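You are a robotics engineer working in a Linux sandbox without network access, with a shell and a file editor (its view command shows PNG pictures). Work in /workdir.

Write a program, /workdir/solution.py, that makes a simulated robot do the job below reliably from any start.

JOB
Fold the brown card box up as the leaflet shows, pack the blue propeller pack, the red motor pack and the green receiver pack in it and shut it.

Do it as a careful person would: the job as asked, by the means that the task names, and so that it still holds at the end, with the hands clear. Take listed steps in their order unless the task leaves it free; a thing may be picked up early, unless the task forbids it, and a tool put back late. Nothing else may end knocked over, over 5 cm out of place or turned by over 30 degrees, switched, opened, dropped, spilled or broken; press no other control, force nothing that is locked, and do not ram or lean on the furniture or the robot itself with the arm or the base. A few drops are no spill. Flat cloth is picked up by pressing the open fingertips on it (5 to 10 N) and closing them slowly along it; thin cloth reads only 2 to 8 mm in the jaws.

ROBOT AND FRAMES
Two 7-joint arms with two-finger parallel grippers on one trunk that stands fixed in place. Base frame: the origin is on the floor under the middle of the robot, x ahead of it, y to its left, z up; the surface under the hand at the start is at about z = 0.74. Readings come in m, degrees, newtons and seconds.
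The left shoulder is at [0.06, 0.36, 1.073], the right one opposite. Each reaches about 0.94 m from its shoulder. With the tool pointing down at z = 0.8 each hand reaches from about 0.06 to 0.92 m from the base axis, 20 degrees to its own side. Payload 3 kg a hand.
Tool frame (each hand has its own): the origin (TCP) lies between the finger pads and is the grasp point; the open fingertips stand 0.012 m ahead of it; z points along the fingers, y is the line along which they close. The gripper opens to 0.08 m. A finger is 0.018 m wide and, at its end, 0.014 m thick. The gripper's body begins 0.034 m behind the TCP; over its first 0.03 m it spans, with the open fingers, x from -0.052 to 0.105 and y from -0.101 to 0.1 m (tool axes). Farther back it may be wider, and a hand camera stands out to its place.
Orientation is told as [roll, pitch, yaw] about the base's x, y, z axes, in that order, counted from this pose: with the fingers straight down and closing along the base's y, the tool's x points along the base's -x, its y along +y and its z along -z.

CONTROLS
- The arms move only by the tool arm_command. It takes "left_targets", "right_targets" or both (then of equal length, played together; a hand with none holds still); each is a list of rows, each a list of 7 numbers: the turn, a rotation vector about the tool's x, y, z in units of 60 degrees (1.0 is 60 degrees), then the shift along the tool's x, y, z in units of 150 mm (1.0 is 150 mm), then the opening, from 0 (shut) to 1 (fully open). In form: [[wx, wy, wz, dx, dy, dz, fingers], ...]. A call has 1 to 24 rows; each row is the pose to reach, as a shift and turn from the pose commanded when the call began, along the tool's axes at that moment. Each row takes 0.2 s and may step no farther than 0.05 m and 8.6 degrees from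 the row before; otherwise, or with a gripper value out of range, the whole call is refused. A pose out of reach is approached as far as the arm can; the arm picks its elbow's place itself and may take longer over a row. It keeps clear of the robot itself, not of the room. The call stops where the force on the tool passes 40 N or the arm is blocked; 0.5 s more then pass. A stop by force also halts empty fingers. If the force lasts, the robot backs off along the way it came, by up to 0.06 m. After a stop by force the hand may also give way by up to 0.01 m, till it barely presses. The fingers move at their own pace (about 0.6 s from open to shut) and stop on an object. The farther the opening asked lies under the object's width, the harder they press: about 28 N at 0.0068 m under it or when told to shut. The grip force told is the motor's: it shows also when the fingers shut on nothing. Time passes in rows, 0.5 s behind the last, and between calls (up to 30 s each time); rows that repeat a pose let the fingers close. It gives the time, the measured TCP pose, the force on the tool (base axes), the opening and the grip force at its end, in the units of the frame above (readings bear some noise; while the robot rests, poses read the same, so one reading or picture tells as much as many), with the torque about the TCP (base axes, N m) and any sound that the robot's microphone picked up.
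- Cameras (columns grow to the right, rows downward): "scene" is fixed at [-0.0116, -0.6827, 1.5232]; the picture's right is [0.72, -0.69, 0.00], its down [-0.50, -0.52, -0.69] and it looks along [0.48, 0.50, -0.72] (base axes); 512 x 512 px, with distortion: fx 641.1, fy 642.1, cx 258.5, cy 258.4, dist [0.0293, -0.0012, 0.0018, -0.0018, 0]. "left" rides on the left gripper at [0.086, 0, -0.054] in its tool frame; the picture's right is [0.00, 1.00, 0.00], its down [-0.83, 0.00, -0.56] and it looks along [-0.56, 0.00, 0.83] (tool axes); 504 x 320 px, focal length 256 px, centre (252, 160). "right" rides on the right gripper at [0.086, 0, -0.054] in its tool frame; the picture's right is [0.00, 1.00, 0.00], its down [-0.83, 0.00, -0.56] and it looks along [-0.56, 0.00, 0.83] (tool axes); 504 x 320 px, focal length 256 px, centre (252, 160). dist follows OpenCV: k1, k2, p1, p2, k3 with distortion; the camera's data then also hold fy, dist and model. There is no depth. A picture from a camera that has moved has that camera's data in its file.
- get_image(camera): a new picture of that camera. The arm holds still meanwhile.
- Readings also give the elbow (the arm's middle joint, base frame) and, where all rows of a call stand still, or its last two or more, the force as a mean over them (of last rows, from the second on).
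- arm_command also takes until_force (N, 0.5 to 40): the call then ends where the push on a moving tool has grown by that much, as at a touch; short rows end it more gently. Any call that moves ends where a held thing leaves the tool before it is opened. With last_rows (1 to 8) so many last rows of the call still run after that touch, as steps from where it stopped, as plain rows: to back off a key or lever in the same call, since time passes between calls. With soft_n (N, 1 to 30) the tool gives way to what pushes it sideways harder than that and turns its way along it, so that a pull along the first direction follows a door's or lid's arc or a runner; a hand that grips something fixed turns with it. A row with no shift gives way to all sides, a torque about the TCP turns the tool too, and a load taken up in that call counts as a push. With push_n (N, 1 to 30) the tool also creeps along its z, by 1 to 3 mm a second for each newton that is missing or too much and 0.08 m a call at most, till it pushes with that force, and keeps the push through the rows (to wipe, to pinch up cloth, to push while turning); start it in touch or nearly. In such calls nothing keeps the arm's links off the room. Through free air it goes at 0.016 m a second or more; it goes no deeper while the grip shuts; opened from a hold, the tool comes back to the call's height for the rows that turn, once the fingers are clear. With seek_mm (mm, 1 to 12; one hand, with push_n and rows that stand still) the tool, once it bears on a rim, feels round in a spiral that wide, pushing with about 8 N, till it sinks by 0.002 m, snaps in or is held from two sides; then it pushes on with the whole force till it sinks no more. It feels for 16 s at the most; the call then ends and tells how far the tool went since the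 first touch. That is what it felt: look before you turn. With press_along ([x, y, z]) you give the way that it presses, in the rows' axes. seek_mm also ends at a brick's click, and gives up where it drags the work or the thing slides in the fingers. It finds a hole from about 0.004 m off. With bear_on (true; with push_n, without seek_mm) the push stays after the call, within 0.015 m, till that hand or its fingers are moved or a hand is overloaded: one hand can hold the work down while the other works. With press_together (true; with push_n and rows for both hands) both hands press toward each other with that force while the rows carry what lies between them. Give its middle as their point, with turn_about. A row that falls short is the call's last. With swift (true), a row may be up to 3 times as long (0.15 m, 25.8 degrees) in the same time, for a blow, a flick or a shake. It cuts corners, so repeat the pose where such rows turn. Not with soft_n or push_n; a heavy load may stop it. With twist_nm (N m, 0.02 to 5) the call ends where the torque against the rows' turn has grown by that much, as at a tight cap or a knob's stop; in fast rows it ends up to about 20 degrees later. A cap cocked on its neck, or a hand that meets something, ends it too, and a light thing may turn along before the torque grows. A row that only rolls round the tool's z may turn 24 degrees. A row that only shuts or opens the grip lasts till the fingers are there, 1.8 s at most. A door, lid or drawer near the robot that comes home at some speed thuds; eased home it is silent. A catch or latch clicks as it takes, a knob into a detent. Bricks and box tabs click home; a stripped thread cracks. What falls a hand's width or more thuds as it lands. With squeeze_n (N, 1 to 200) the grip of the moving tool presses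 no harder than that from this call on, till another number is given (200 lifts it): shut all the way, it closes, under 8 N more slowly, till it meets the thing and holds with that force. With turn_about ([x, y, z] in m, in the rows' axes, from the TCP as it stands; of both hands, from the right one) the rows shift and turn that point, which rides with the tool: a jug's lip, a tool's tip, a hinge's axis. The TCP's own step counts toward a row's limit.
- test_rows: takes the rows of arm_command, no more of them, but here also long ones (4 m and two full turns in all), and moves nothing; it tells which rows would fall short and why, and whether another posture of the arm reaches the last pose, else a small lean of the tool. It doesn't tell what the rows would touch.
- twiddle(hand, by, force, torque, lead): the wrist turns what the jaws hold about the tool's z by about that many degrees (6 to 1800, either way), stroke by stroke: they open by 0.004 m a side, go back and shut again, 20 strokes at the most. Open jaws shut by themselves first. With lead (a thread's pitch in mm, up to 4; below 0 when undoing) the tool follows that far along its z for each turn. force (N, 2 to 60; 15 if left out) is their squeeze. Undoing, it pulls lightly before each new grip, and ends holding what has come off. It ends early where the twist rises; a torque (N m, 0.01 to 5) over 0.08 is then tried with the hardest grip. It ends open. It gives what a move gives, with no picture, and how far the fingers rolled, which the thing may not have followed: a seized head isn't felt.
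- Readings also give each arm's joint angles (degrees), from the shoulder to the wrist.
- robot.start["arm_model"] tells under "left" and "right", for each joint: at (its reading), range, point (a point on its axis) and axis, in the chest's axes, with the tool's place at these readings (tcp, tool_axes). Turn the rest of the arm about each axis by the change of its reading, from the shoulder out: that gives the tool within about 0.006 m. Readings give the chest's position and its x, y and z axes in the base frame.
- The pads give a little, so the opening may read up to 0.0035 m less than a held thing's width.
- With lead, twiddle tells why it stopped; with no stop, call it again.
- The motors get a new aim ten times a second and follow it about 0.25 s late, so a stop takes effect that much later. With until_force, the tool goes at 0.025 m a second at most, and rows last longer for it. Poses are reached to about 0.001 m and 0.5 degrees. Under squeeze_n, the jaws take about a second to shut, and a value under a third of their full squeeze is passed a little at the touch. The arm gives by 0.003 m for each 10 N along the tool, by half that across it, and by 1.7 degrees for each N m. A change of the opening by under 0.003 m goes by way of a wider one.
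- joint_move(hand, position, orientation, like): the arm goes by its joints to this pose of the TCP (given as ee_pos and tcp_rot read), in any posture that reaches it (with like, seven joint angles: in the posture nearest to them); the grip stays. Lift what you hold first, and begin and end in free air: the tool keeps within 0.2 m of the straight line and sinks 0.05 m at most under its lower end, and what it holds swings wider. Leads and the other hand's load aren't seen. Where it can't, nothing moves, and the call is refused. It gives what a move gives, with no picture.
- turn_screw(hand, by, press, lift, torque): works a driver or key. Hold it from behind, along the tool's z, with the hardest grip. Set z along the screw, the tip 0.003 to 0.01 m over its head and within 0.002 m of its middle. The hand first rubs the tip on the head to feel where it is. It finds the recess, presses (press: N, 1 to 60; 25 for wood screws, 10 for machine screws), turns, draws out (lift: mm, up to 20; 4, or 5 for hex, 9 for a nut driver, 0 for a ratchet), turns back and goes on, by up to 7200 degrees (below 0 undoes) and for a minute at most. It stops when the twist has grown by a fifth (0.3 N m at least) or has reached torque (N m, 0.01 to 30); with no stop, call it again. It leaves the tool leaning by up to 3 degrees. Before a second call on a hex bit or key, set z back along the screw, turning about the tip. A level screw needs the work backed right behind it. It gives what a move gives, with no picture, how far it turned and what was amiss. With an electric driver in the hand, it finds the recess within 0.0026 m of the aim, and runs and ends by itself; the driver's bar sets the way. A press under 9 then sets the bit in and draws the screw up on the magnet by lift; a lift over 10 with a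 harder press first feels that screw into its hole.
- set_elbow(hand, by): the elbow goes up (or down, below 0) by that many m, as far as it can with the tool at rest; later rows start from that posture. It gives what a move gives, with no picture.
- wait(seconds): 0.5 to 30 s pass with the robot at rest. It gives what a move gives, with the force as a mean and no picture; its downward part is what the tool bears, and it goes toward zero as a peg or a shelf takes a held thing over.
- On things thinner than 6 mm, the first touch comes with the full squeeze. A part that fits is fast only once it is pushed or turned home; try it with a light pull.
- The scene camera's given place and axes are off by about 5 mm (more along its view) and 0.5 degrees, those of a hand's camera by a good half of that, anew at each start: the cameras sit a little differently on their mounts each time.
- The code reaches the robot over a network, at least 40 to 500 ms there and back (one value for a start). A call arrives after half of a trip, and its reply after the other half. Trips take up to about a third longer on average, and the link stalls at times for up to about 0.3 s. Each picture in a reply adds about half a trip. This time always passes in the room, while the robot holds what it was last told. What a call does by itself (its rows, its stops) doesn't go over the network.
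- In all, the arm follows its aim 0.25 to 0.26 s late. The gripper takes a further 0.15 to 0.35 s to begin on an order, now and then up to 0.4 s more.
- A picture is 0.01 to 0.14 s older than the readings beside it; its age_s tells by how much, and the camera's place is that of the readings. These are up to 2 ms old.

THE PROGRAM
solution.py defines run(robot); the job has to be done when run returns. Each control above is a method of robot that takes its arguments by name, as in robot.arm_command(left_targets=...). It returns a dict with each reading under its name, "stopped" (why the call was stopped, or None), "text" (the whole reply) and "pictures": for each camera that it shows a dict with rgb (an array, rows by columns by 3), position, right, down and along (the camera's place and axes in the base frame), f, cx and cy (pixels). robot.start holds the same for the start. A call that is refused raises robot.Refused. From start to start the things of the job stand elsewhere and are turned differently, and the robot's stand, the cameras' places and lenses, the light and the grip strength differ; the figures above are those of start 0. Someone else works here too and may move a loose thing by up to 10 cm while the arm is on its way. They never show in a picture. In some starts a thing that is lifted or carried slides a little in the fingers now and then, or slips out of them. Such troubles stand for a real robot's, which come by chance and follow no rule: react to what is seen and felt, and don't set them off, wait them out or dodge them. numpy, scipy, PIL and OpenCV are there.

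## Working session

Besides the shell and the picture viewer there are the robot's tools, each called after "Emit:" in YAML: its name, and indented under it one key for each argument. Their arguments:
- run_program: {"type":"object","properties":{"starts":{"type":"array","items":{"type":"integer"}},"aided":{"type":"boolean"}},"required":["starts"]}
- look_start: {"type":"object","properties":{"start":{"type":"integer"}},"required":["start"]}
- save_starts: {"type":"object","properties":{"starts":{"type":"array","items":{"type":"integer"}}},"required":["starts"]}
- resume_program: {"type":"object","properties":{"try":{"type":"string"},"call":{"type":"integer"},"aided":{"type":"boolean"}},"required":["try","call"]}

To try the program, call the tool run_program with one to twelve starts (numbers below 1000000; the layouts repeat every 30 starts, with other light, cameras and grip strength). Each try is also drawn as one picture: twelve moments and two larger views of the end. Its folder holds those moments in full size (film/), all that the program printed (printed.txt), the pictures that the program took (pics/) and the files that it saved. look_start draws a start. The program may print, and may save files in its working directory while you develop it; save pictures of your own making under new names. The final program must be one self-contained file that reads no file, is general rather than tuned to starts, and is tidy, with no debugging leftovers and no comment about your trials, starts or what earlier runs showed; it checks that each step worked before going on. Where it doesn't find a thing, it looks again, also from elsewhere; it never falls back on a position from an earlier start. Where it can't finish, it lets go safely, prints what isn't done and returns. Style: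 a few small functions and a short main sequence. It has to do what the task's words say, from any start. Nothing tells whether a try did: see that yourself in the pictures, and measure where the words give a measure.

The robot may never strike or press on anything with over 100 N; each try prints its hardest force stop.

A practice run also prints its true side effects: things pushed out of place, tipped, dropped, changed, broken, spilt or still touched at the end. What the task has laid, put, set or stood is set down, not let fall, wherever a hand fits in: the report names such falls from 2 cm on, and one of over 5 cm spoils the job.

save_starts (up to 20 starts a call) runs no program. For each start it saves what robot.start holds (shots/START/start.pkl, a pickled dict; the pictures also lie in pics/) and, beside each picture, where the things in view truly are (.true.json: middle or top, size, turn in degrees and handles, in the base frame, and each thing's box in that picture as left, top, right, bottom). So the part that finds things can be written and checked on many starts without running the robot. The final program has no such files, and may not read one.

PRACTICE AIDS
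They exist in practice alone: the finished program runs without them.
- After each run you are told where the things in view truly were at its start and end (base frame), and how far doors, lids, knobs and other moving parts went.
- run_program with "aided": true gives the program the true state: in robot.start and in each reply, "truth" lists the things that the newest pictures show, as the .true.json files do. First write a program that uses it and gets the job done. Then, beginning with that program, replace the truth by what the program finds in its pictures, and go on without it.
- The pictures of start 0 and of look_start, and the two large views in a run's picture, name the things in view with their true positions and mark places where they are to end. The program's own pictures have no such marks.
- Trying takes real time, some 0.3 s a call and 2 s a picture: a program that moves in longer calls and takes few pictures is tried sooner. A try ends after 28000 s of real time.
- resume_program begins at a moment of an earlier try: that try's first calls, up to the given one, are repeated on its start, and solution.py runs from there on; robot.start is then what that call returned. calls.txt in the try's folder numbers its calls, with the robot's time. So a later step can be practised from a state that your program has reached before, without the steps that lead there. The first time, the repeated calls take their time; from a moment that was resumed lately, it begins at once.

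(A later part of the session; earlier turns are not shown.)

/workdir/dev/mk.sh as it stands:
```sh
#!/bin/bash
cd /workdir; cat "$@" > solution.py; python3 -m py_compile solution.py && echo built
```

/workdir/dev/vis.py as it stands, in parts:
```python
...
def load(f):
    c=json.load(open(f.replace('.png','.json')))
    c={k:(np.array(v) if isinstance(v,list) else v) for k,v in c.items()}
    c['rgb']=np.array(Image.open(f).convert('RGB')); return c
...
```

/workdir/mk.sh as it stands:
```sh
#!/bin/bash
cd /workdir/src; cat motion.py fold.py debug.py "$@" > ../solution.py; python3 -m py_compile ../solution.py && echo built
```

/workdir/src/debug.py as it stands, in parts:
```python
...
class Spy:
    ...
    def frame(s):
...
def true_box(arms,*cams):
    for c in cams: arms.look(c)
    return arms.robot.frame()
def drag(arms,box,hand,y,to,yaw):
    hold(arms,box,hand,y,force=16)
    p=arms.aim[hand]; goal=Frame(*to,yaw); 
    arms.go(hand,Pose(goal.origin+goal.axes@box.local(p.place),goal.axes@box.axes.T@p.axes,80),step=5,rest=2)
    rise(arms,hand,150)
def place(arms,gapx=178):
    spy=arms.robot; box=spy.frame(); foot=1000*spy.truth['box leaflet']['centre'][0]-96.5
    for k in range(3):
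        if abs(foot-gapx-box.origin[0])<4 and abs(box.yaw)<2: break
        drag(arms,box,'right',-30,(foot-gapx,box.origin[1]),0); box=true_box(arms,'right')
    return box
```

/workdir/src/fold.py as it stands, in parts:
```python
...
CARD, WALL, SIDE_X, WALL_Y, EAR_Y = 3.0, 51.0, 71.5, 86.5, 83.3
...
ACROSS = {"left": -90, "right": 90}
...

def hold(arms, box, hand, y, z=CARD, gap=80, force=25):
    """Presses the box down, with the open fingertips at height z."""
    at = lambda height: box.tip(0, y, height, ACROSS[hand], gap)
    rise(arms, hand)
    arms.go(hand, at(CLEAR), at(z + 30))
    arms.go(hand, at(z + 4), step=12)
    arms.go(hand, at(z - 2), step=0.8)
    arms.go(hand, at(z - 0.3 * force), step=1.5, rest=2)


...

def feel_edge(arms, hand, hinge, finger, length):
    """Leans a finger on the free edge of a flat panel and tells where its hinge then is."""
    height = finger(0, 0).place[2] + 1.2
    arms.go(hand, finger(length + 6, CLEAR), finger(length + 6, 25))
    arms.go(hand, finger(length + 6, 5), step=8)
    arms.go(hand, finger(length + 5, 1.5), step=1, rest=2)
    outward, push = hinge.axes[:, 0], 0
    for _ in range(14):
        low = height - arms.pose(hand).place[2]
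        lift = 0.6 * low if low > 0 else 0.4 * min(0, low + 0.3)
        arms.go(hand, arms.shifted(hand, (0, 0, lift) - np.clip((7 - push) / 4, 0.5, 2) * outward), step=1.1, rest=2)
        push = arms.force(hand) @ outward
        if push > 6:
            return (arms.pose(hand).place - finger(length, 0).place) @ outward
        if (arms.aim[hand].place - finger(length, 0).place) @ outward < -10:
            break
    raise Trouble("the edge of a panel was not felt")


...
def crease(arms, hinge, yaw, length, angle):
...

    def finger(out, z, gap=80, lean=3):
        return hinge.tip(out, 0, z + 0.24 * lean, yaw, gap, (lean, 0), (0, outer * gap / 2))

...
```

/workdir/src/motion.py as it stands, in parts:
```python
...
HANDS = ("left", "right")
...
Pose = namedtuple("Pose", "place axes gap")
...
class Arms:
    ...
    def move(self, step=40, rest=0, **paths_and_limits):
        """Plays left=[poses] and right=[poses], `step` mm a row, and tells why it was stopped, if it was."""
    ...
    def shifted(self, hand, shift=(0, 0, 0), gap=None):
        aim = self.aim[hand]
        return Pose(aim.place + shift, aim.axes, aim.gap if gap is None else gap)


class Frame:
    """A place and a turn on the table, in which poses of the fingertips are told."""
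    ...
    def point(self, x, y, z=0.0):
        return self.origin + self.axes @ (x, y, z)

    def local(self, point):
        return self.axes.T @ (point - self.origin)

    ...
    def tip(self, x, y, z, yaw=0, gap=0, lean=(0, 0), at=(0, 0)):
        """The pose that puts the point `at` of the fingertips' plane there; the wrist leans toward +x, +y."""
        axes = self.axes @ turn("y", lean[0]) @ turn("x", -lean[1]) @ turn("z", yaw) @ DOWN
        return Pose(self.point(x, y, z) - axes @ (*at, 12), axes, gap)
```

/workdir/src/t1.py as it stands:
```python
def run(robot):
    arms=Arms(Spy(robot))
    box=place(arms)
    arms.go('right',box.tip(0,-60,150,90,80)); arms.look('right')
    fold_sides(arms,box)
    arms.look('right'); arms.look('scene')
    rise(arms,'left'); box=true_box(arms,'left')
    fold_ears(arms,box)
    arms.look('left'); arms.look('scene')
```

```bash
cd /workdir/src; python3 - <<'E'
s=open('fold.py').read()
s=s.replace('''def hold(arms, box, hand, y, z=CARD, gap=80, force=25):
    """Presses the box down, with the open fingertips at height z."""
    at = lambda height: box.tip(0, y, height, ACROSS[hand], gap)
''','''def hold(arms, box, hand, y, z=CARD, gap=80, force=25, across=True):
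    """Presses the box down, with the fingertips at height z."""
    at = lambda height: box.tip(0, y, height, across * ACROSS[hand], gap)
''')
s=s.replace('''def feel_edge(''','''def slide_blank(arms, box, goal):
    """Slides the flat blank over the table, with one hand on its front wall and one on its lid."""
    for hand, y in zip(HANDS, (112, -220)):
        hold(arms, box, hand, y, gap=0, force=14, across=False)
    poses = {hand: [Pose(goal.point(*box.local(aim.place)), goal.axes @ box.axes.T @ aim.axes, 0)]
             for hand, aim in arms.aim.items()}
    arms.move(step=6, rest=2, **poses)
    arms.move(**{hand: [arms.shifted(hand, (0, 0, 150))] for hand in HANDS})


def feel_edge(''')
s=s.replace("height = finger(0, 0).place[2] + 1.2","height = finger(0, 0).place[2] + 0.6")
s=s.replace("finger(length + 5, 1.5), step=1","finger(length + 5, 0.7), step=1")
s=s.replace("gap=80, lean=3):","gap=80, lean=2):")
open('fold.py','w').write(s)
s=open('debug.py').read()
a=s.index('def drag(')
s=s[:a]+'''def place(arms,gapx=178):
    spy=arms.robot; box=spy.frame(); foot=1000*spy.truth['box leaflet']['centre'][0]-96.5
    for k in range(3):
        if abs(foot-gapx-box.origin[0])<4 and abs(box.yaw)<2: break
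        slide_blank(arms,box,Frame(foot-gapx,box.origin[1],0)); box=true_box(arms,'right')
    return box
'''
open('debug.py','w').write(s)
E
cd ..; ./mk.sh t1.py
```

```text
built
```

Emit:
run_program:
  starts: [0,2]
  aided: true

```text
start 0: the program crashed; ended at 181 s after 96 calls; force stops 0; side effects: spares box is still touched; picture: runs/044_start0/film.png
truly, at the start (base frame, m): brown card box middle [0.48, -0.162, 0.741], turned -178.0 degrees; blue propeller pack middle [0.34, 0.184, 0.749], turned -122.0 degrees; brown card box inside top [0.48, -0.164, 0.743], turned -178.0 degrees; red motor pack middle [0.422, 0.145, 0.75], turned 77.0 degrees; green receiver pack middle [0.606, 0.153, 0.748], turned 20.0 degrees; box leaflet middle [0.699, -0.17, 0.873], turned -90.0 degrees; brown card box left side middle [0.577, -0.159, 0.741], turned to -0.0 degrees (shut 90.0, open 0.0); brown card box left back ear middle [0.581, -0.27, 0.741], turned to 0.0 degrees (shut 90.0, open 0.0); brown card box back wall middle [0.484, -0.274, 0.741], turned to -0.0 degrees (shut 90.0, open 0.0); brown card box left front ear middle [0.573, -0.046, 0.741], turned to -0.0 degrees (shut 90.0, open 0.0); brown card box inner wall middle [0.473, 0.007, 0.741], turned to 0.0 degrees (shut 90.0, open 0.0); brown card box front wall middle [0.476, -0.05, 0.741], turned to -0.0 degrees (shut 90.0, open 0.0); brown card box right side middle [0.383, -0.166, 0.741], turned to -0.0 degrees (shut 90.0, open 0.0); brown card box wall top middle [0.475, -0.021, 0.741], turned to -0.0 degrees (shut 90.0, open 0.0); brown card box right back ear middle [0.387, -0.277, 0.741], turned to 0.0 degrees (shut 90.0, open 0.0); brown card box left lid wing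 middle [0.575, -0.382, 0.741], turned to 0.0 degrees (shut 90.0, open 0.0)
truly, at the end (base frame, m): brown card box middle [0.43, -0.166, 0.741], turned -179.0 degrees; brown card box inside top [0.43, -0.167, 0.743], turned -179.0 degrees; brown card box front wall middle [0.427, -0.053, 0.742], turned to 0.0 degrees (shut 90.0, open 0.0); brown card box back wall middle [0.432, -0.278, 0.741], turned to 0.0 degrees (shut 90.0, open 0.0); brown card box wall top middle [0.426, -0.025, 0.742], turned to 0.4 degrees (shut 90.0, open 0.0); brown card box right back ear middle [0.335, -0.28, 0.742], turned to 0.1 degrees (shut 90.0, open 0.0); brown card box inner wall middle [0.426, 0.004, 0.742], turned to 0.4 degrees (shut 90.0, open 0.0); brown card box right front ear middle [0.33, -0.055, 0.742], turned to 0.0 degrees (shut 90.0, open 0.0); brown card box left front ear middle [0.524, -0.051, 0.742], turned to 0.1 degrees (shut 90.0, open 0.0); brown card box right side middle [0.332, -0.168, 0.742], turned to 1.1 degrees (shut 90.0, open 0.0); brown card box left side middle [0.527, -0.164, 0.742], turned to 1.0 degrees (shut 90.0, open 0.0); brown card box left back ear middle [0.529, -0.275, 0.742], turned to 0.0 degrees (shut 90.0, open 0.0); brown card box lid middle [0.435, -0.385, 0.741], turned to -0.0 degrees (shut 90.0, open 0.0); brown card box right lid wing middle [0.348, -0.39, 0.742], turned to 0.2 degrees (shut 90.0, open 0.0); brown card box left lid wing middle [0.521, -0.386, 0.742], turned to 0.2 degrees (shut 90.0, open 0.0); brown card box lid flap middle [0.437, -0.487, 0.742], turned to 0.2 degrees (shut 90.0, open 0.0)
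truly, parts that move: brown card box left side turns from 90 (shut) to 0 (open) degrees: -0 at the start, -0 to 1 on the way, 1 at the end; brown card box left back ear turns from 90 (shut) to 0 (open) degrees: 0 at the start, 0 to 0 on the way, 0 at the end; brown card box back wall turns from 90 (shut) to 0 (open) degrees: -0 at the start, -0.1 to 0.1 on the way, 0 at the end; brown card box left front ear turns from 90 (shut) to 0 (open) degrees: -0 at the start, -0 to 0.1 on the way, 0.1 at the end; brown card box inner wall turns from 90 (shut) to 0 (open) degrees: 0 at the start, 0 to 0.5 on the way, 0.4 at the end; brown card box front wall turns from 90 (shut) to 0 (open) degrees: -0 at the start, -1.1 to -0 on the way, 0 at the end; brown card box right side turns from 90 (shut) to 0 (open) degrees: -0 at the start, -0 to 1.2 on the way, 1.1 at the end; brown card box wall top turns from 90 (shut) to 0 (open) degrees: -0 at the start, -0.3 to 0.5 on the way, 0.4 at the end
.  -0.5 -0.9] box[ 3. -1.  2.] -0 t0 ls=1 fw=-1 rs=1 
[81] run:294 look right ls=1 fw=-1 rs=1
[82] run:294 look scene ls=1 fw=-1 rs=1
[83] run:295 L[  0.3 176.3 108.9] g80 F[-0.8 -0.5 -0.6] box[ 2. -1.  2.] -0 t0 ls=1 rs=1 
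[84] true_box:281 look left ls=1 rs=1
frame [ 429.3 -165.4  740. ] 1.4
[85] fold_ears:228 R[   0.1 -171.5  111.2] g0 F[-0.3  0.4  0. ] box[-0.  0.  2.] -0 t0 ls=1 
[86] hold:134 L[-0.6 55.7 36.1] g60 F[-0.1 -0.6  0.5] box[-0.  0.  2.] -0 t0 ls=1 rs=1 
[87] hold:135 L[-0.2 58.5 10.7] g60 F[-0.6 -0.2  0.5] box[-0.  0.  2.] -0 t0 ls=1 rs=1 
[88] hold:136 L[ 0.1 60.   4.6] g60 F[ 0.2  0.7 -0.5] box[-0.  0.  2.] -0 t0 ls=1 rs=1 
[89] hold:137 L[ 0.1 60.   3.1] g60 F[-1.8  2.6  7.5] box[-0.  0.  1.] -0 t0 ls=1 rs=1 
[90] fold_ear:219 lF[-0.  1.  7.] R[ 104.2 -114.    83.5] g0 F[ 1.2  0.9 -0.5] box[ 1. -1.  1.] -0 t0 ls=1 rs=1 
[91] fold_ear:220 lF[-1.  1.  7.] R[ 102.6 -113.9   35.1] g0 F[ 0.9  0.6 -0.1] box[ 1. -1.  1.] -0 t0 ls=1 rs=1 
[92] fold_ear:221 lF[-0.  1.  7.] R[ 44.2 -48.9  35.6] g0 F[ 0.3  0.  -0.1] box[ 1. -1.  1.] -0 t0 ls=1 rs=1 
[93] fold_ear:222 lF[ 1. -0.  5.] R[  36.9 -108.    85.7] g0 F[ 0.9 -0.2 -0.4] box[ 1. -1.  1.] -0 t0 ls=1 rs=1 
[94] fold_ear:219 lF[-1. -1.  7.] R[-102.6 -113.8   85.4] g0 F[ 0.1  0.5 -0.7] box[ 1. -1.  1.] -0 t0 ls=1 rs=1 
[95] fold_ear:220 lF[-2. -0.  8.] R[-102.  -113.8   35.2] g0 F[-0.2 -0.7 -0.9] box[ 1. -1.  1.] -0 t0 ls=1 rs=1 
[96] fold_ear:221 lF[-0.  2.  6.] R[-28.6 -77.9  35.7] g0 F[ 0.1 -0.1 -0.3] box[ 1. -1.  1.] -0 t0 ls=1 rs=1 ['right hand out of reach, approached as far as the arm can: row 16 (row 16: the arm would meet the other arm; short by 0.006 m and 0.0 degrees)']
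Traceback (most recent call last):
  File "solution.py", line 296, in run
    fold_ears(arms,box)
    ~~~~~~~~~^^^^^^^^^^
  File "solution.py", line 231, in fold_ears
    fold_ear(arms, box, hand, side, end)
    ~~~~~~~~^^^^^^^^^^^^^^^^^^^^^^^^^^^^
  File "solution.py", line 221, in fold_ear
    arms.go(hand, *[behind(angle) for angle in np.linspace(-8, 166, 20)], rest=2)
    ~~~~~~~^^^^^^^^^^^^^^^^^^^^^^^^^^^^^^^^^^^^^^^^^^^^^^^^^^^^^^^^^^^^^^^^^^^^^^
  File "solution.py", line 89, in go
    raise Trouble(f"the {hand} hand was stopped: {why}")
<run_path>.Trouble: the right hand was stopped: out of reach

start 2: the program crashed; ended at 4 s after 1 calls; force stops 0; side effects: none; picture: runs/044_start2/film.png
truly, at the start (base frame, m): brown card box middle [0.43, 0.003, 0.741], turned 156.0 degrees; blue propeller pack middle [0.381, 0.242, 0.749], turned 68.0 degrees; brown card box inside top [0.429, 0.001, 0.743], turned 156.0 degrees; red motor pack middle [0.475, 0.25, 0.75], turned -87.0 degrees; green receiver pack middle [0.629, 0.213, 0.748], turned -129.0 degrees; brown card box left side middle [0.519, -0.036, 0.741], turned to -0.0 degrees (shut 90.0, open 0.0); brown card box left front ear middle [0.564, 0.067, 0.741], turned to -0.0 degrees (shut 90.0, open 0.0); brown card box front wall middle [0.475, 0.105, 0.741], turned to -0.0 degrees (shut 90.0, open 0.0); box leaflet middle [0.699, -0.07, 0.873], turned -90.0 degrees; brown card box left back ear middle [0.474, -0.139, 0.741], turned to 0.0 degrees (shut 90.0, open 0.0); brown card box back wall middle [0.385, -0.1, 0.741], turned to -0.0 degrees (shut 90.0, open 0.0); brown card box wall top middle [0.486, 0.132, 0.741], turned to -0.0 degrees (shut 90.0, open 0.0);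 brown card box right side middle [0.341, 0.042, 0.741], turned to -0.0 degrees (shut 90.0, open 0.0); brown card box inner wall middle [0.498, 0.158, 0.741], turned to -0.0 degrees (shut 90.0, open 0.0); brown card box right front ear middle [0.386, 0.145, 0.741], turned to -0.0 degrees (shut 90.0, open 0.0); brown card box right back ear middle [0.296, -0.061, 0.741], turned to 0.0 degrees (shut 90.0, open 0.0)
truly, at the end (base frame, m): brown card box middle [0.43, 0.003, 0.741], turned 156.0 degrees; blue propeller pack middle [0.381, 0.242, 0.749], turned 68.0 degrees; brown card box inside top [0.429, 0.001, 0.743], turned 156.0 degrees; red motor pack middle [0.475, 0.25, 0.75], turned -87.0 degrees; green receiver pack middle [0.629, 0.213, 0.748], turned -129.0 degrees; brown card box wall top middle [0.486, 0.132, 0.741], turned to -0.0 degrees (shut 90.0, open 0.0); brown card box inner wall middle [0.498, 0.158, 0.741], turned to -0.0 degrees (shut 90.0, open 0.0); brown card box front wall middle [0.475, 0.105, 0.741], turned to -0.0 degrees (shut 90.0, open 0.0); brown card box right front ear middle [0.386, 0.145, 0.741], turned to -0.0 degrees (shut 90.0, open 0.0); brown card box left front ear middle [0.564, 0.067, 0.741], turned to -0.0 degrees (shut 90.0, open 0.0); brown card box right side middle [0.341, 0.042, 0.741], turned to -0.0 degrees (shut 90.0, open 0.0); brown card box left side middle [0.519, -0.036, 0.741], turned to -0.0 degrees (shut 90.0, open 0.0); box leaflet middle [0.699, -0.07, 0.873], turned -90.0 degrees; brown card box left back ear middle [0.474, -0.139, 0.741], turned to 0.0 degrees (shut 90.0, open 0.0); brown card box back wall middle [0.385, -0.1, 0.741], turned to -0.0 degrees (shut 90.0, open 0.0); brown card box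 right back ear middle [0.296, -0.061, 0.741], turned to 0.0 degrees (shut 90.0, open 0.0)
truly, parts that move: brown card box left side turns from 90 (shut) to 0 (open) degrees: -0 at the start, -0 to -0 on the way, -0 at the end; brown card box left front ear turns from 90 (shut) to 0 (open) degrees: -0 at the start, -0 to -0 on the way, -0 at the end; brown card box front wall turns from 90 (shut) to 0 (open) degrees: -0 at the start, -0 to -0 on the way, -0 at the end; brown card box left back ear turns from 90 (shut) to 0 (open) degrees: 0 at the start, 0 to 0 on the way, 0 at the end; brown card box back wall turns from 90 (shut) to 0 (open) degrees: -0 at the start, -0 to -0 on the way, -0 at the end; brown card box wall top turns from 90 (shut) to 0 (open) degrees: -0 at the start, -0 to -0 on the way, -0 at the end; brown card box right side turns from 90 (shut) to 0 (open) degrees: -0 at the start, -0 to -0 on the way, -0 at the end; brown card box inner wall turns from 90 (shut) to 0 (open) degrees: -0 at the start, -0 to -0 on the way, -0 at the end
frame [429.8   2.7 740. ] -23.6
[1] hold:134 L[ -9.6 151.9 132.2] g0 F[-0.4  0.1  0. ] box[0. 0. 1.] -0 t0  ['left hand out of reach, approached as far as the arm can: row 10 (row 10: the arm would meet the other arm; short by 0.009 m and 1.0 degrees)']
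Traceback (most recent call last):
  File "solution.py", line 291, in run
    box=place(arms)
  File "solution.py", line 287, in place
    slide_blank(arms,box,Frame(foot-gapx,box.origin[1],0)); box=true_box(arms,'right')
    ~~~~~~~~~~~^^^^^^^^^^^^^^^^^^^^^^^^^^^^^^^^^^^^^^^^^^^
  File "solution.py", line 147, in slide_blank
    hold(arms, box, hand, y, gap=0, force=14, across=False)
    ~~~~^^^^^^^^^^^^^^^^^^^^^^^^^^^^^^^^^^^^^^^^^^^^^^^^^^^
  File "solution.py", line 134, in hold
    arms.go(hand, at(CLEAR), at(z + 30))
    ~~~~~~~^^^^^^^^^^^^^^^^^^^^^^^^^^^^^
  File "solution.py", line 89, in go
    raise Trouble(f"the {hand} hand was stopped: {why}")
<run_path>.Trouble: the left hand was stopped: out of reach
```

```bash
cd /workdir; cat runs/044_start0/printed.txt | cut -c1-200 | head -85
```

```text
frame [ 479.8 -162.4  740. ] 2.0
[1] hold:134 L[  0.2 112.4  30.4] g0 F[ 0.1 -0.  -0.6] box[0. 0. 1.] 0 t0  
[2] hold:135 L[  0.1 112.3   6. ] g0 F[-0.1  0.3  0.7] box[0. 0. 1.] 0 t0  
[3] hold:136 L[ -0.1 111.7   3.1] g0 F[-1.8  0.9  4.1] box[0. 0. 1.] 0 t0  
[4] hold:137 L[ -0.1 111.7   3.1] g0 F[-3.1  4.  11.6] box[0. 0. 1.] 0 t0  
[5] hold:134 lF[-4.  3. 10.] R[   0.5 -219.3   32.9] g0 F[ 0.8  0.2 -0.4] box[0. 0. 2.] 0 t0  
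[6] hold:135 lF[-4.  3. 12.] R[  -0.8 -221.     6.4] g0 F[-0.6 -0.4  0.1] box[0. 0. 2.] 0 t0  
[7] hold:136 lF[-3.  3. 11.] R[   0.1 -221.2    3.2] g0 F[ 1.  -1.8  5.4] box[ 0. -1.  1.] 0 t0  
[8] hold:137 lF[-3.  3. 11.] R[   0.  -221.2    3.2] g0 F[-2.6 -0.4 10. ] box[ 0. -1.  1.] 0 t0  
[9] slide_blank:150 L[-49.6 112.7   3.3] g0 F[ 1.7  0.2 10.5] R[ -58.8 -218.2    3.2] g0 F[ 5.7  0.4 10.6] box[-43.   1.   2.] 0 t0  
[10] slide_blank:151 L[-51.3 112.8 147. ] g0 F[ 0.5  0.5 -0.8] R[ -62.3 -219.3  147.8] g0 F[ 0.3 -0.5  0.3] box[-43.   1.   2.] 0 t0  
[11] true_box:281 look right 
frame [ 436.6 -163.4  740. ] 2.3
[12] hold:134 L[  0.2 112.5  33. ] g0 F[-0.  -0.4  0.5] box[0. 0. 2.] -0 t0  
[13] hold:135 L[  1.  111.8   8.2] g0 F[-0.1 -0.3 -0.3] box[0. 0. 2.] -0 t0  
[14] hold:136 L[  0.7 111.3   3.1] g0 F[-1.6  0.7  5.2] box[0. 0. 2.] -0 t0  
[15] hold:137 L[  0.8 111.2   3.1] g0 F[-2.4  3.1  9.3] box[0. 0. 2.] -0 t0  
[16] hold:134 lF[-3.  3. 11.] R[   0.7 -219.1   32.1] g0 F[-0.5 -0.5  0.8] box[ 0. -1.  2.] -0 t0  
[17] hold:135 lF[-1.  2. 10.] R[   0.3 -219.6    6.4] g0 F[-0.2 -1.1  0.9] box[ 0. -1.  2.] -0 t0  
[18] hold:136 lF[0. 1. 8.] R[  -0.1 -219.7    3.1] g0 F[-1.2  0.3  4.9] box[ 0. -1.  2.] -0 t0  
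[19] hold:137 lF[-0.  1.  8.] R[  -0.1 -219.7    3. ] g0 F[-3.2 -0.2 11.1] box[ 0. -1.  2.] -0 t0  
[20] slide_blank:150 L[ -6.  111.1   3.1] g0 F[ 2.1 -0.4  8.2] R[ -17.5 -219.6    3.1] g0 F[4.8 1.7 9.3] box[-7. -0.  2.] -0 t0  
[21] slide_blank:151 L[ -8.6 112.4 149.1] g0 F[0.  0.1 0.1] R[ -20.5 -219.6  149.9] g0 F[ 0.1 -0.4  0.5] box[-8. -0.  2.] -0 t0  
[22] true_box:281 look right 
frame [ 429.4 -163.6  740. ] 1.5
[23] hold:134 L[ -1.7 111.5  32. ] g0 F[ 0.6 -0.   1.1] box[-0. -0.  2.] 0 t0  
[24] hold:135 L[  0.2 110.6   6.1] g0 F[ 0.5  0.8 -0.4] box[-0. -0.  2.] 0 t0  
[25] hold:136 L[  0.5 112.1   3.1] g0 F[-1.2  1.9  4.2] box[-0. -0.  2.] 0 t0  
[26] hold:137 L[  0.5 112.1   3.1] g0 F[-2.4  3.2  9.7] box[-0. -0.  2.] 0 t0  
[27] hold:134 lF[-3.  3. 12.] R[   1.  -219.3   33.1] g0 F[-0.1 -0.1  0.2] box[-0. -0.  2.] 0 t0  
[28] hold:135 lF[-2.  3. 10.] R[   0.8 -219.7    7.3] g0 F[ 0.3 -0.  -0.5] box[-0. -0.  2.] 0 t0  
[29] hold:136 lF[-2.  2.  9.] R[  -0.1 -219.8    3.2] g0 F[-1.8 -0.4  6.2] box[-0. -0.  2.] 0 t0  
[30] hold:137 lF[-1.  2.  9.] R[  -0.1 -219.8    3.1] g0 F[-3.  -0.1 11.4] box[-0. -0.  1.] 0 t0  
[31] slide_blank:150 L[  0.3 111.6   3.2] g0 F[ 1.3 -0.1 10.3] R[  -8.  -220.2    3.2] g0 F[4.5 0.7 8.7] box[-1. -0.  2.] -1 t0  
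[32] slide_blank:151 L[ -2.9 111.8 148.5] g0 F[0.4 0.6 0.4] R[ -11.  -219.8  149.9] g0 F[-0.2  0.4  0.2] box[-2. -0.  2.] -1 t0  
[33] true_box:281 look right 
frame [ 427.4 -164.4  740. ] 1.0
[34] run:292 R[  0.  -60.1 151. ] g80 F[-0.1  0.5 -0.1] box[-0.  0.  2.] -0 t0  
[35] run:292 look right 
[36] hold:134 L[ -0.9 177.2  32.2] g80 F[-1.4  0.2  0.3] box[-0.  0.  2.] -0 t0  
[37] hold:135 L[  0.4 177.2   6.7] g80 F[1.1 0.1 0. ] box[-0.  0.  2.] -0 t0  
[38] hold:136 L[  0.5 176.7   3.2] g80 F[-2.2 -0.3  5.4] box[-0.  0.  1.] -0 t0  
[39] hold:137 L[  0.5 176.7   3. ] g80 F[-5.2  6.2 21.3] box[-0.  0.  2.] -0 t0  
[40] feel_edge:157 lF[-6.  7. 22.] R[88.8 59.7 29.3] g80 F[-0.9  0.2  0. ] box[-0.  0.  2.] -0 t0  
[41] feel_edge:158 lF[-5.  5. 22.] R[88.5 59.7  7.6] g80 F[-0.1  0.1 -0.2] box[-0.  0.  2.] -0 t0  
[42] feel_edge:159 lF[-5.  6. 21.] R[86.9 59.6  3.8] g80 F[0.2 0.3 0. ] box[-0.  0.  2.] -0 t0  
[43] feel_edge:164 lF[-5.  6. 21.] R[86.4 59.8  3.1] g80 F[-0.2 -0.2 -0. ] box[-0.  0.  2.] -0 t0  
[44] feel_edge:164 lF[-5.  6. 21.] R[84.7 59.9  2.5] g80 F[-0.2  0.   0.1] box[-0.  0.  2.] -0 t0  
[45] feel_edge:164 lF[-5.  6. 21.] R[82.5 59.5  2.8] g80 F[ 0.   0.4 -0.1] box[-0.  0.  2.] -0 t0  
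[46] feel_edge:164 lF[-5.  6. 21.] R[82.1 59.1  3.2] g80 F[ 3.6 -0.3 -0.3] box[-0. -1.  2.] -0 t0  
[47] feel_edge:164 lF[-5.  6. 21.] R[81.9 59.   2.8] g80 F[ 5.4 -1.1  0.3] box[-0. -1.  2.] -0 t0  
[48] feel_edge:164 lF[-5.  5. 21.] R[81.9 58.9  2.8] g80 F[ 5.3 -1.5  0.6] box[-0. -1.  2.] -0 t0  
[49] feel_edge:164 lF[-5.  5. 21.] R[81.4 58.4  2.7] g80 F[ 6.  -1.1  0.2] box[-1. -1.  2.] -0 t0  
[50] feel_edge:164 lF[-5.  5. 21.] R[81.3 58.5  2.7] g80 F[ 7.4 -2.  -0.1] box[-1. -1.  2.] -0 t0  
[51] crack:179 lF[-4.  5. 20.] R[76.4 59.1 16.3] g80 F[ 0.2 -0.5  0.1] box[-1. -1.  2.] -1 t0 ls=1 
[52] crack:179 lF[-4.  5. 21.] R[69.3 60.  30.2] g80 F[-0.1  0.1 -0.1] box[-1. -1.  2.] -1 t0 ls=1 
[53] crack:179 lF[-4.  5. 21.] R[59.3 60.  40.4] g80 F[-0.3  0.4 -0.1] box[-1. -1.  2.] -1 t0 ls=1 
[54] crease:196 lF[-4.  5. 21.] R[83.9 60.2 14. ] g80 F[ 0.  -0.   0.1] box[-1. -1.  2.] -1 t0 ls=1 
[55] crease:197 lF[-4.  5. 21.] R[55.4 59.9 36.8] g80 F[0.3 0.1 0.2] box[-1. -1.  2.] -1 t0 ls=1 
[56] crease:198 lF[-5.  4. 20.] R[46.5 60.  39.9] g50 F[-0.2  0.1  0. ] box[-1. -1.  2.] -1 t0 ls=1 
[57] crease:200 lF[-4.  4. 21.] R[11.4 59.7 19. ] g50 F[ 0.3  0.3 -0.6] box[-1. -1.  2.] -1 t0 ls=1 
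[58] crease:201 lF[-5.  4. 22.] R[58.4 59.9 38.7] g50 F[ 0.3 -0.5  0.4] box[-1. -1.  2.] -1 t0 ls=1 
[59] crease:202 lF[-3.  5. 21.] R[ 57.8  59.5 109.1] g50 F[-0.1 -1.1  0.1] box[-1. -1.  2.] -1 t0 ls=1 
[60] feel_edge:157 lF[-3.  5. 21.] R[-88.8  59.8  27.8] g80 F[ 0.1 -0.3  0. ] box[-1. -1.  2.] -1 t0 ls=1 
[61] feel_edge:158 lF[-4.  4. 21.] R[-89.   60.3   6.8] g80 F[0.1 0.1 0.3] box[-1. -1.  2.] -1 t0 ls=1 
[62] feel_edge:159 lF[-3.  5. 21.] R[-87.2  59.3   3.4] g80 F[-0.1 -0.2 -0.1] box[-1. -1.  2.] -0 t0 ls=1 
[63] feel_edge:164 lF[-3.  4. 20.] R[-86.   60.1   3.7] g80 F[-0.3  0.  -0.2] box[-1. -1.  2.] -0 t0 ls=1 
[64] feel_edge:164 lF[-3.  4. 20.] R[-84.1  60.8   2.7] g80 F[-0.2 -0.2  0.1] box[-1. -1.  2.] -0 t0 ls=1 
[65] feel_edge:164 lF[-3.  4. 21.] R[-82.8  59.9   2.8] g80 F[-2.3 -0.4  0.4] box[-1. -1.  2.] -0 t0 ls=1 
[66] feel_edge:164 lF[-2.  4. 20.] R[-82.4  60.    1.8] g80 F[-3.6 -0.7  1.1] box[-0. -1.  2.] -0 t0 ls=1 
[67] feel_edge:164 lF[-2.  4. 20.] R[-82.1  59.8   1.8] g80 F[-3.7 -0.4  0.1] box[-0. -1.  2.] -0 t0 ls=1 
[68] feel_edge:164 lF[-1.  3. 20.] R[-81.3  59.1   2.6] g80 F[-5.1 -1.4 -0.3] box[ 1. -1.  2.] -0 t0 ls=1 
[69] feel_edge:164 lF[-1.  3. 19.] R[-81.3  59.1   2.6] g80 F[-5.2 -1.7 -0.3] box[ 2. -1.  2.] -0 t0 ls=1 
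[70] feel_edge:164 lF[-1.  3. 20.] R[-81.2  59.    2.3] g80 F[-5.9 -1.8  0.2] box[ 2. -1.  2.] -0 t0 ls=1 
[71] feel_edge:164 lF[-0.  3. 19.] R[-80.   58.5   2.5] g80 F[-6.9 -2.8 -0.7] box[ 3. -1.  2.] -0 t0 ls=1 
[72] crack:179 lF[-0.  3. 19.] R[-76.9  60.   18. ] g80 F[ 0.1 -0.1 -0.3] box[ 3. -1.  2.] -0 t0 ls=1 fw=-1 rs=1 
[73] crack:179 lF[-0.  3. 20.] R[-69.6  60.2  31.7] g80 F[0.2 0.1 0.1] box[ 3. -1.  2.] -0 t0 ls=1 fw=-1 rs=1 
[74] crack:179 lF[-0.  3. 19.] R[-59.9  59.4  41.1] g80 F[-0.1 -0.1  0.2] box[ 3. -1.  2.] -0 t0 ls=1 fw=-1 rs=1 
[75] crease:196 lF[-0.  3. 19.] R[-82.8  58.8  14.2] g80 F[ 0.1 -0.2  0. ] box[ 3. -1.  2.] -0 t0 ls=1 fw=-1 rs=1 
[76] crease:197 lF[-0.  3. 19.] R[-53.9  60.1  37.2] g80 F[ 0.1 -0.1 -0. ] box[ 3. -1.  2.] -0 t0 ls=1 fw=-1 rs=1 
[77] crease:198 lF[-0.  3. 19.] R[-45.1  59.8  40.3] g50 F[-0.1 -0.3 -0.6] box[ 3. -1.  2.] -0 t0 ls=1 fw=-1 rs=1 
[78] crease:200 lF[-0.  3. 19.] R[-10.7  59.4  19.6] g50 F[ 0.2 -0.1 -0. ] box[ 3. -1.  2.] -0 t0 ls=1 fw=-1 rs=1 
[79] crease:201 lF[ 0.  4. 19.] R[-57.4  59.4  38.8] g50 F[-0.1 -0.2 -0.4] box[ 3. -1.  2.] -0 t0 ls=1 fw=-1 rs=1 
[80] crease:202 lF[ 0.  2. 18.] R[-57.   59.5 109. ] g50 F[-0.  -0.5 -0.9] box[ 3. -1.  2.] -0 t0 ls=1 fw=-1 rs=1 
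[81] run:294 look right ls=1 fw=-1 rs=1
```

View /workdir/runs/044_start0/film.png

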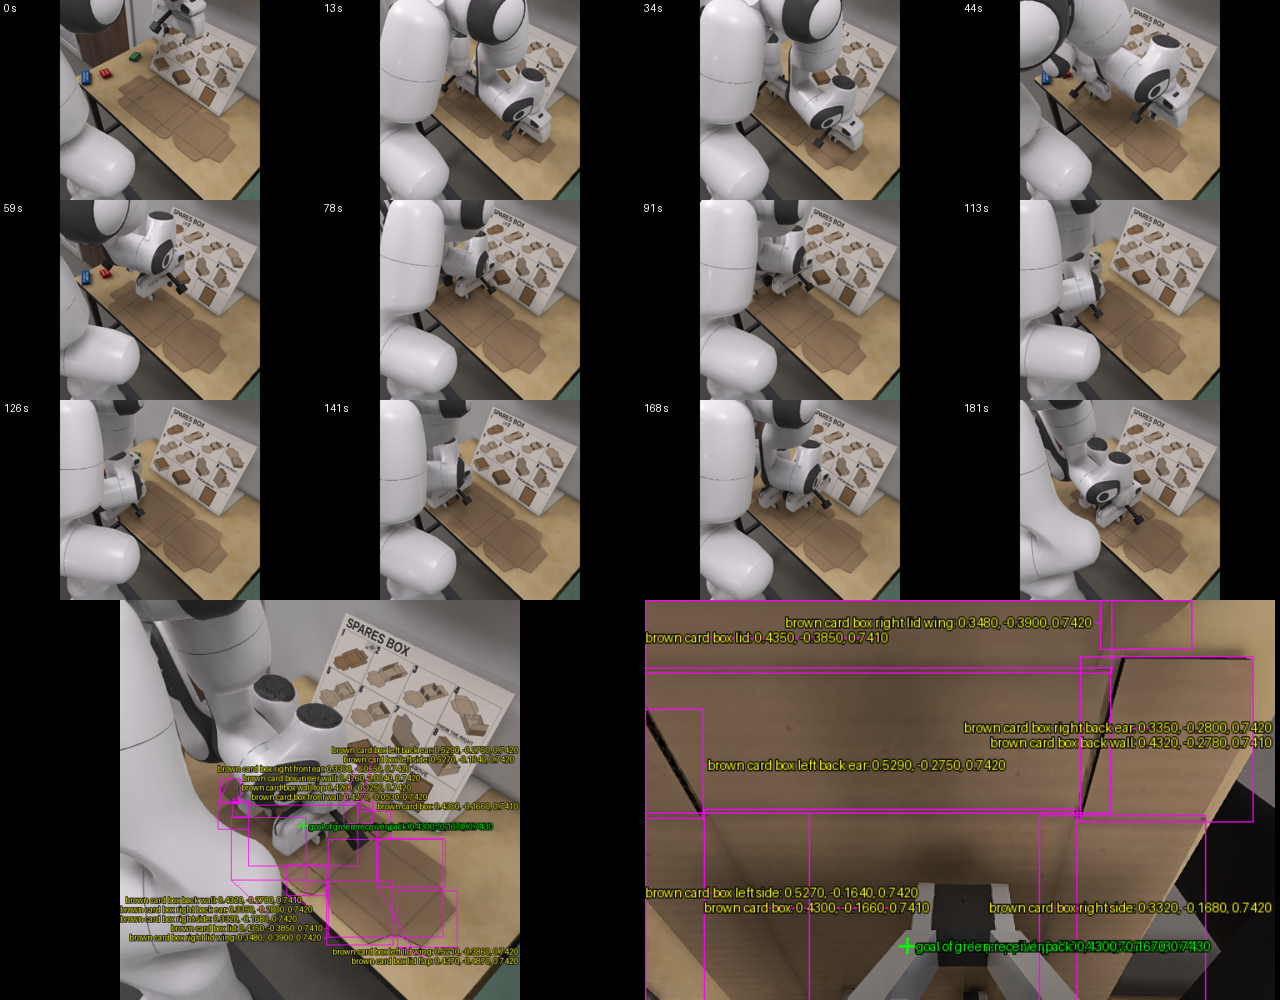

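```bash
cd /workdir; cat dev/kin.py; ls shots/0 shots/0/pics; python3 - <<'E'
import json,glob,numpy as np
np.set_printoptions(precision=0,suppress=True)
for s in range(30):
    T={}
    for f in glob.glob(f'shots/{s}/pics/*.true.json')+glob.glob(f'shots/{s}/*.true.json'):
        t=json.load(open(f)); t=t.get('things',t) if isinstance(t,dict) else t
        for x in t: T[x['name']]=x
    b=T['brown card box']; foot=T['box leaflet']['centre'][0]*1000-96.5
    o=np.array(b['centre'][:2])*1000; yaw=b['yaw']%360-180; g=np.array([foot-178,o[1]])
    out=f"{s:2d} foot {foot:.0f} ly {T['box leaflet']['centre'][1]*1000:.0f} box {o} yaw {yaw:4.0f} dx {g[0]-o[0]:4.0f} "
    for n,(l,w) in (('blue propeller pack',(84,34)),('red motor pack',(44,40)),('green receiver pack',(58,34))):
        if n not in T: continue
        p=T[n]; a=np.radians(p['yaw']); R=np.array([[np.cos(a),-np.sin(a)],[np.sin(a),np.cos(a)]])
        C=np.array([[i*l/2,j*w/2] for i in(-1,1) for j in(-1,1)])@R.T+np.array(p['centre'][:2])*1000-g
        k=C[:,1].argmin(); out+=f" {n[0]}{C[k]}"
    print(out)
E
```

```text
import numpy as np, pickle
from scipy.spatial.transform import Rotation as Rot
M=pickle.load(open('/workdir/shots/0/start.pkl','rb'))['arm_model']
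CH=np.array([0,0,1.073])
def fk(h,q):
    m=M[h]; R=np.eye(3); t=np.zeros(3); P=[];A=[]
    for i in range(7):
        p=R@np.array(m['point'][i])+t; a=R@np.array(m['axis'][i]); a/=np.linalg.norm(a); P.append(p+CH);A.append(a)
        Q=Rot.from_rotvec(a*np.radians(q[i]-m['at'][i])).as_matrix(); R=Q@R; t=Q@(t-p)+p
    return R@np.array(m['tcp'])+t+CH, R@np.array(m['tool_axes']).T, np.array(P), np.array(A)
def ik(h,p,R,q0=None,it=60):
    m=M[h]; q=np.array(m['at'] if q0 is None else q0,float); lo,hi=np.array(m['range']).T
    for _ in range(it):
        x,Q,P,A=fk(h,q)
        e=np.r_[p-x,0.3*Rot.from_matrix(R@Q.T).as_rotvec()]
        J=np.vstack([np.cross(A,x-P).T,0.3*A.T]); Ji=J.T@np.linalg.inv(J@J.T+1e-4*np.eye(6))
        n=np.zeros(7); n[2]=-np.radians(q[2]-10)*0.2; n[4]=-np.radians(q[4])*0.1
        d=Ji@e+(np.eye(7)-Ji@J)@n; d*=min(1,0.3/max(abs(d).max(),1e-9))
        q=np.clip(q+np.degrees(d),lo,hi)
        if np.linalg.norm(e)<2e-4 and abs(d).max()<2e-3: break
    return q,np.linalg.norm(e)
def spheres(h,q,g=1.):
    x,R,P,A=fk(h,q); S=[]
    def add(n,pts,r): S.extend((n,p,r) for p in pts)
    L=lambda a,b,n: np.linspace(a,b,n)
    T=lambda *v: x+R@np.array(v)/1000
    for z in(-46,-70,-90):
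        for xx in(-18,18): add('hand',L(T(xx,-90,z),T(xx,90,z),13),0.013)
    add('cam',[T(86,0,-56)],0.023); add('cam',L(T(30,0,-90),T(80,0,-62),5),0.008)
    for s in(-1,1):
        add('finger',L(T(0,s*(7+40*g),4),T(0,s*(16+40*g),-30),5),0.009)
    add('l7',L(T(0,0,-115),T(0,0,-255),7),0.046); add('l7',[T(0,-60,-128),T(0,60,-128)],0.028)
    W=P[5]; a=A[5]
    add('l6',L(W,T(0,0,-207),3),0.05); add('l6',L(W-a*0.02,W+a*0.085,4),0.05)
    E=P[3]; u=(W-E)/np.linalg.norm(W-E)
    add('l5',L(W+a*0.085,W+a*0.07-A[4]*np.sign(A[4]@u)*0.16,5),0.04); add('l5',L(W-A[4]*np.sign(A[4]@u)*0.17,W-A[4]*np.sign(A[4]@u)*0.36,6),0.06)
    add('elbow',L(E-A[3]*0.06,E+A[3]*0.06,3),0.06)
    return S
def clear(Sa,Sb):
    a=np.array([s[1] for s in Sa]);b=np.array([s[1] for s in Sb])
    d=np.linalg.norm(a[:,None]-b[None],axis=2)-np.array([s[2] for s in Sa])[:,None]-np.array([s[2] for s in Sb])[None]
    i,j=np.unravel_index(d.argmin(),d.shape); return round(d.min()*1000),Sa[i][0],Sb[j][0]
if __name__=='__main__':
    np.set_printoptions(precision=3,suppress=True)
    print(fk('left',[24.0, 44.1, 19.1, 112.6, -7.2, 15.5, -43.9])[0],[0.5094, -0.0898, 0.7568])
    for h,q in(('left',[24.0, 44.1, 19.1, 112.6, -7.2, 15.5, -43.9]),('right',[25.6, 17.9, -5.1, 166.6, -18.0, -4.4, 36.5])):
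        x,R,P,A=fk(h,q); print(x,A[5],ik(h,x,R))
shots/0:
pics
start.pkl

shots/0/pics:
000_left.json
000_left.png
000_left.true.json
000_right.json
000_right.png
000_right.true.json
000_scene.json
000_scene.png
000_scene.true.json
 0 foot 602 ly -170 box [ 480. -162.] yaw    2 dx  -56  b[-92. 301.] r[ 12. 281.] g[160. 289.]
 1 foot 602 ly -220 box [ 411. -218.] yaw   -9 dx   14  b[ 93. 186.] r[210. 301.] g[ 39. 251.]
 2 foot 602 ly -70 box [430.   3.] yaw  -24 dx   -6  b[-43. 194.] r[ 32. 224.] g[199. 177.]
 3 foot 652 ly -163 box [ 489. -171.] yaw  -24 dx  -14  b[-97. 271.] r[ -1. 210.] g[ 64. 266.]
 4 foot 652 ly -220 box [ 468. -169.] yaw   12 dx    6  b[  4. 233.] r[126. 274.] g[119. 185.]
 5 foot 602 ly -170 box [ 473. -140.] yaw   -1 dx  -48  b[ -3. 235.] r[122. 201.] g[172. 283.]
 6 foot 652 ly -120 box [482. -15.] yaw  -18 dx   -8  b[-113.  169.] r[ 49. 219.] g[186. 156.]
 7 foot 546 ly -232 box [ 358. -147.] yaw   11 dx   10  b[-49. 212.] r[ 83. 179.] g[161. 236.]
 8 foot 602 ly -120 box [ 467. -104.] yaw    5 dx  -42  b[-10. 298.] r[190. 234.] g[ 50. 239.]
 9 foot 652 ly -270 box [ 502. -188.] yaw    3 dx  -28  b[197. 215.] r[-93. 222.] g[108. 247.]
10 foot 538 ly -201 box [ 391. -208.] yaw    6 dx  -30  b[-31. 279.] r[168. 257.] g[184. 334.]
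11 foot 652 ly -70 box [471. -12.] yaw   -7 dx    4  b[-16. 222.] r[ 68. 275.] g[151. 215.]
12 foot 552 ly -220 box [ 364. -151.] yaw   13 dx   10  b[252. 235.] r[ 14. 237.] g[112. 214.]
13 foot 552 ly -220 box [ 396. -158.] yaw   -7 dx  -22  b[-83. 237.] r[ 45. 223.] g[183. 173.]
14 foot 652 ly -220 box [ 474. -212.] yaw   -4 dx    0  b[-75. 268.] r[ 37. 278.] g[122. 299.]
15 foot 552 ly -270 box [ 385. -247.] yaw   -7 dx  -10  b[-78. 285.] r[-59. 200.] g[ 30. 279.]
16 foot 554 ly -98 box [ 412. -127.] yaw    0 dx  -36  b[  3. 244.] r[218. 267.] g[122. 206.]
17 foot 652 ly -170 box [ 516. -153.] yaw    4 dx  -42  b[-51. 233.] r[140. 253.] g[ 87. 268.]
18 foot 552 ly -170 box [ 354. -115.] yaw    7 dx   20  b[220. 202.] r[-65. 230.] g[ 45. 259.]
19 foot 702 ly -120 box [ 511. -103.] yaw   14 dx   14  b[-17. 256.] r[ 95. 193.] g[137. 295.]
20 foot 652 ly -120 box [521. -66.] yaw   -3 dx  -46  b[ -4. 253.] r[ 55. 241.] g[208. 213.]
21 foot 702 ly -170 box [545. -87.] yaw    7 dx  -20  b[-32. 209.] r[ 83. 235.] g[190. 169.]
22 foot 654 ly -248 box [ 466. -149.] yaw   14 dx   10  b[-44. 227.] r[ 46. 253.] g[182. 145.]
23 foot 552 ly -120 box [401. -66.] yaw    6 dx  -26  b[-88. 260.] r[ 47. 219.] g[110. 238.]
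24 foot 652 ly -220 box [ 500. -171.] yaw  -19 dx  -26  b[-65. 196.] r[ 29. 219.] g[ 95. 241.]
25 foot 652 ly -220 box [ 498. -179.] yaw  -13 dx  -24  b[-75. 213.] r[170. 211.] g[ 45. 289.]
26 foot 602 ly -220 box [ 440. -206.] yaw  -15 dx  -16  b[109. 274.] r[194. 252.] g[-84. 289.]
27 foot 602 ly -270 box [ 471. -251.] yaw    2 dx  -46  b[-100.  230.] r[ 52. 220.] g[177. 214.]
28 foot 654 ly -156 box [ 460. -112.] yaw   -6 dx   16  b[-41. 301.] r[  5. 223.] g[ 94. 180.]
29 foot 604 ly -237 box [ 458. -207.] yaw    6 dx  -32  b[ -2. 273.] r[-34. 214.] g[ 94. 248.]
```

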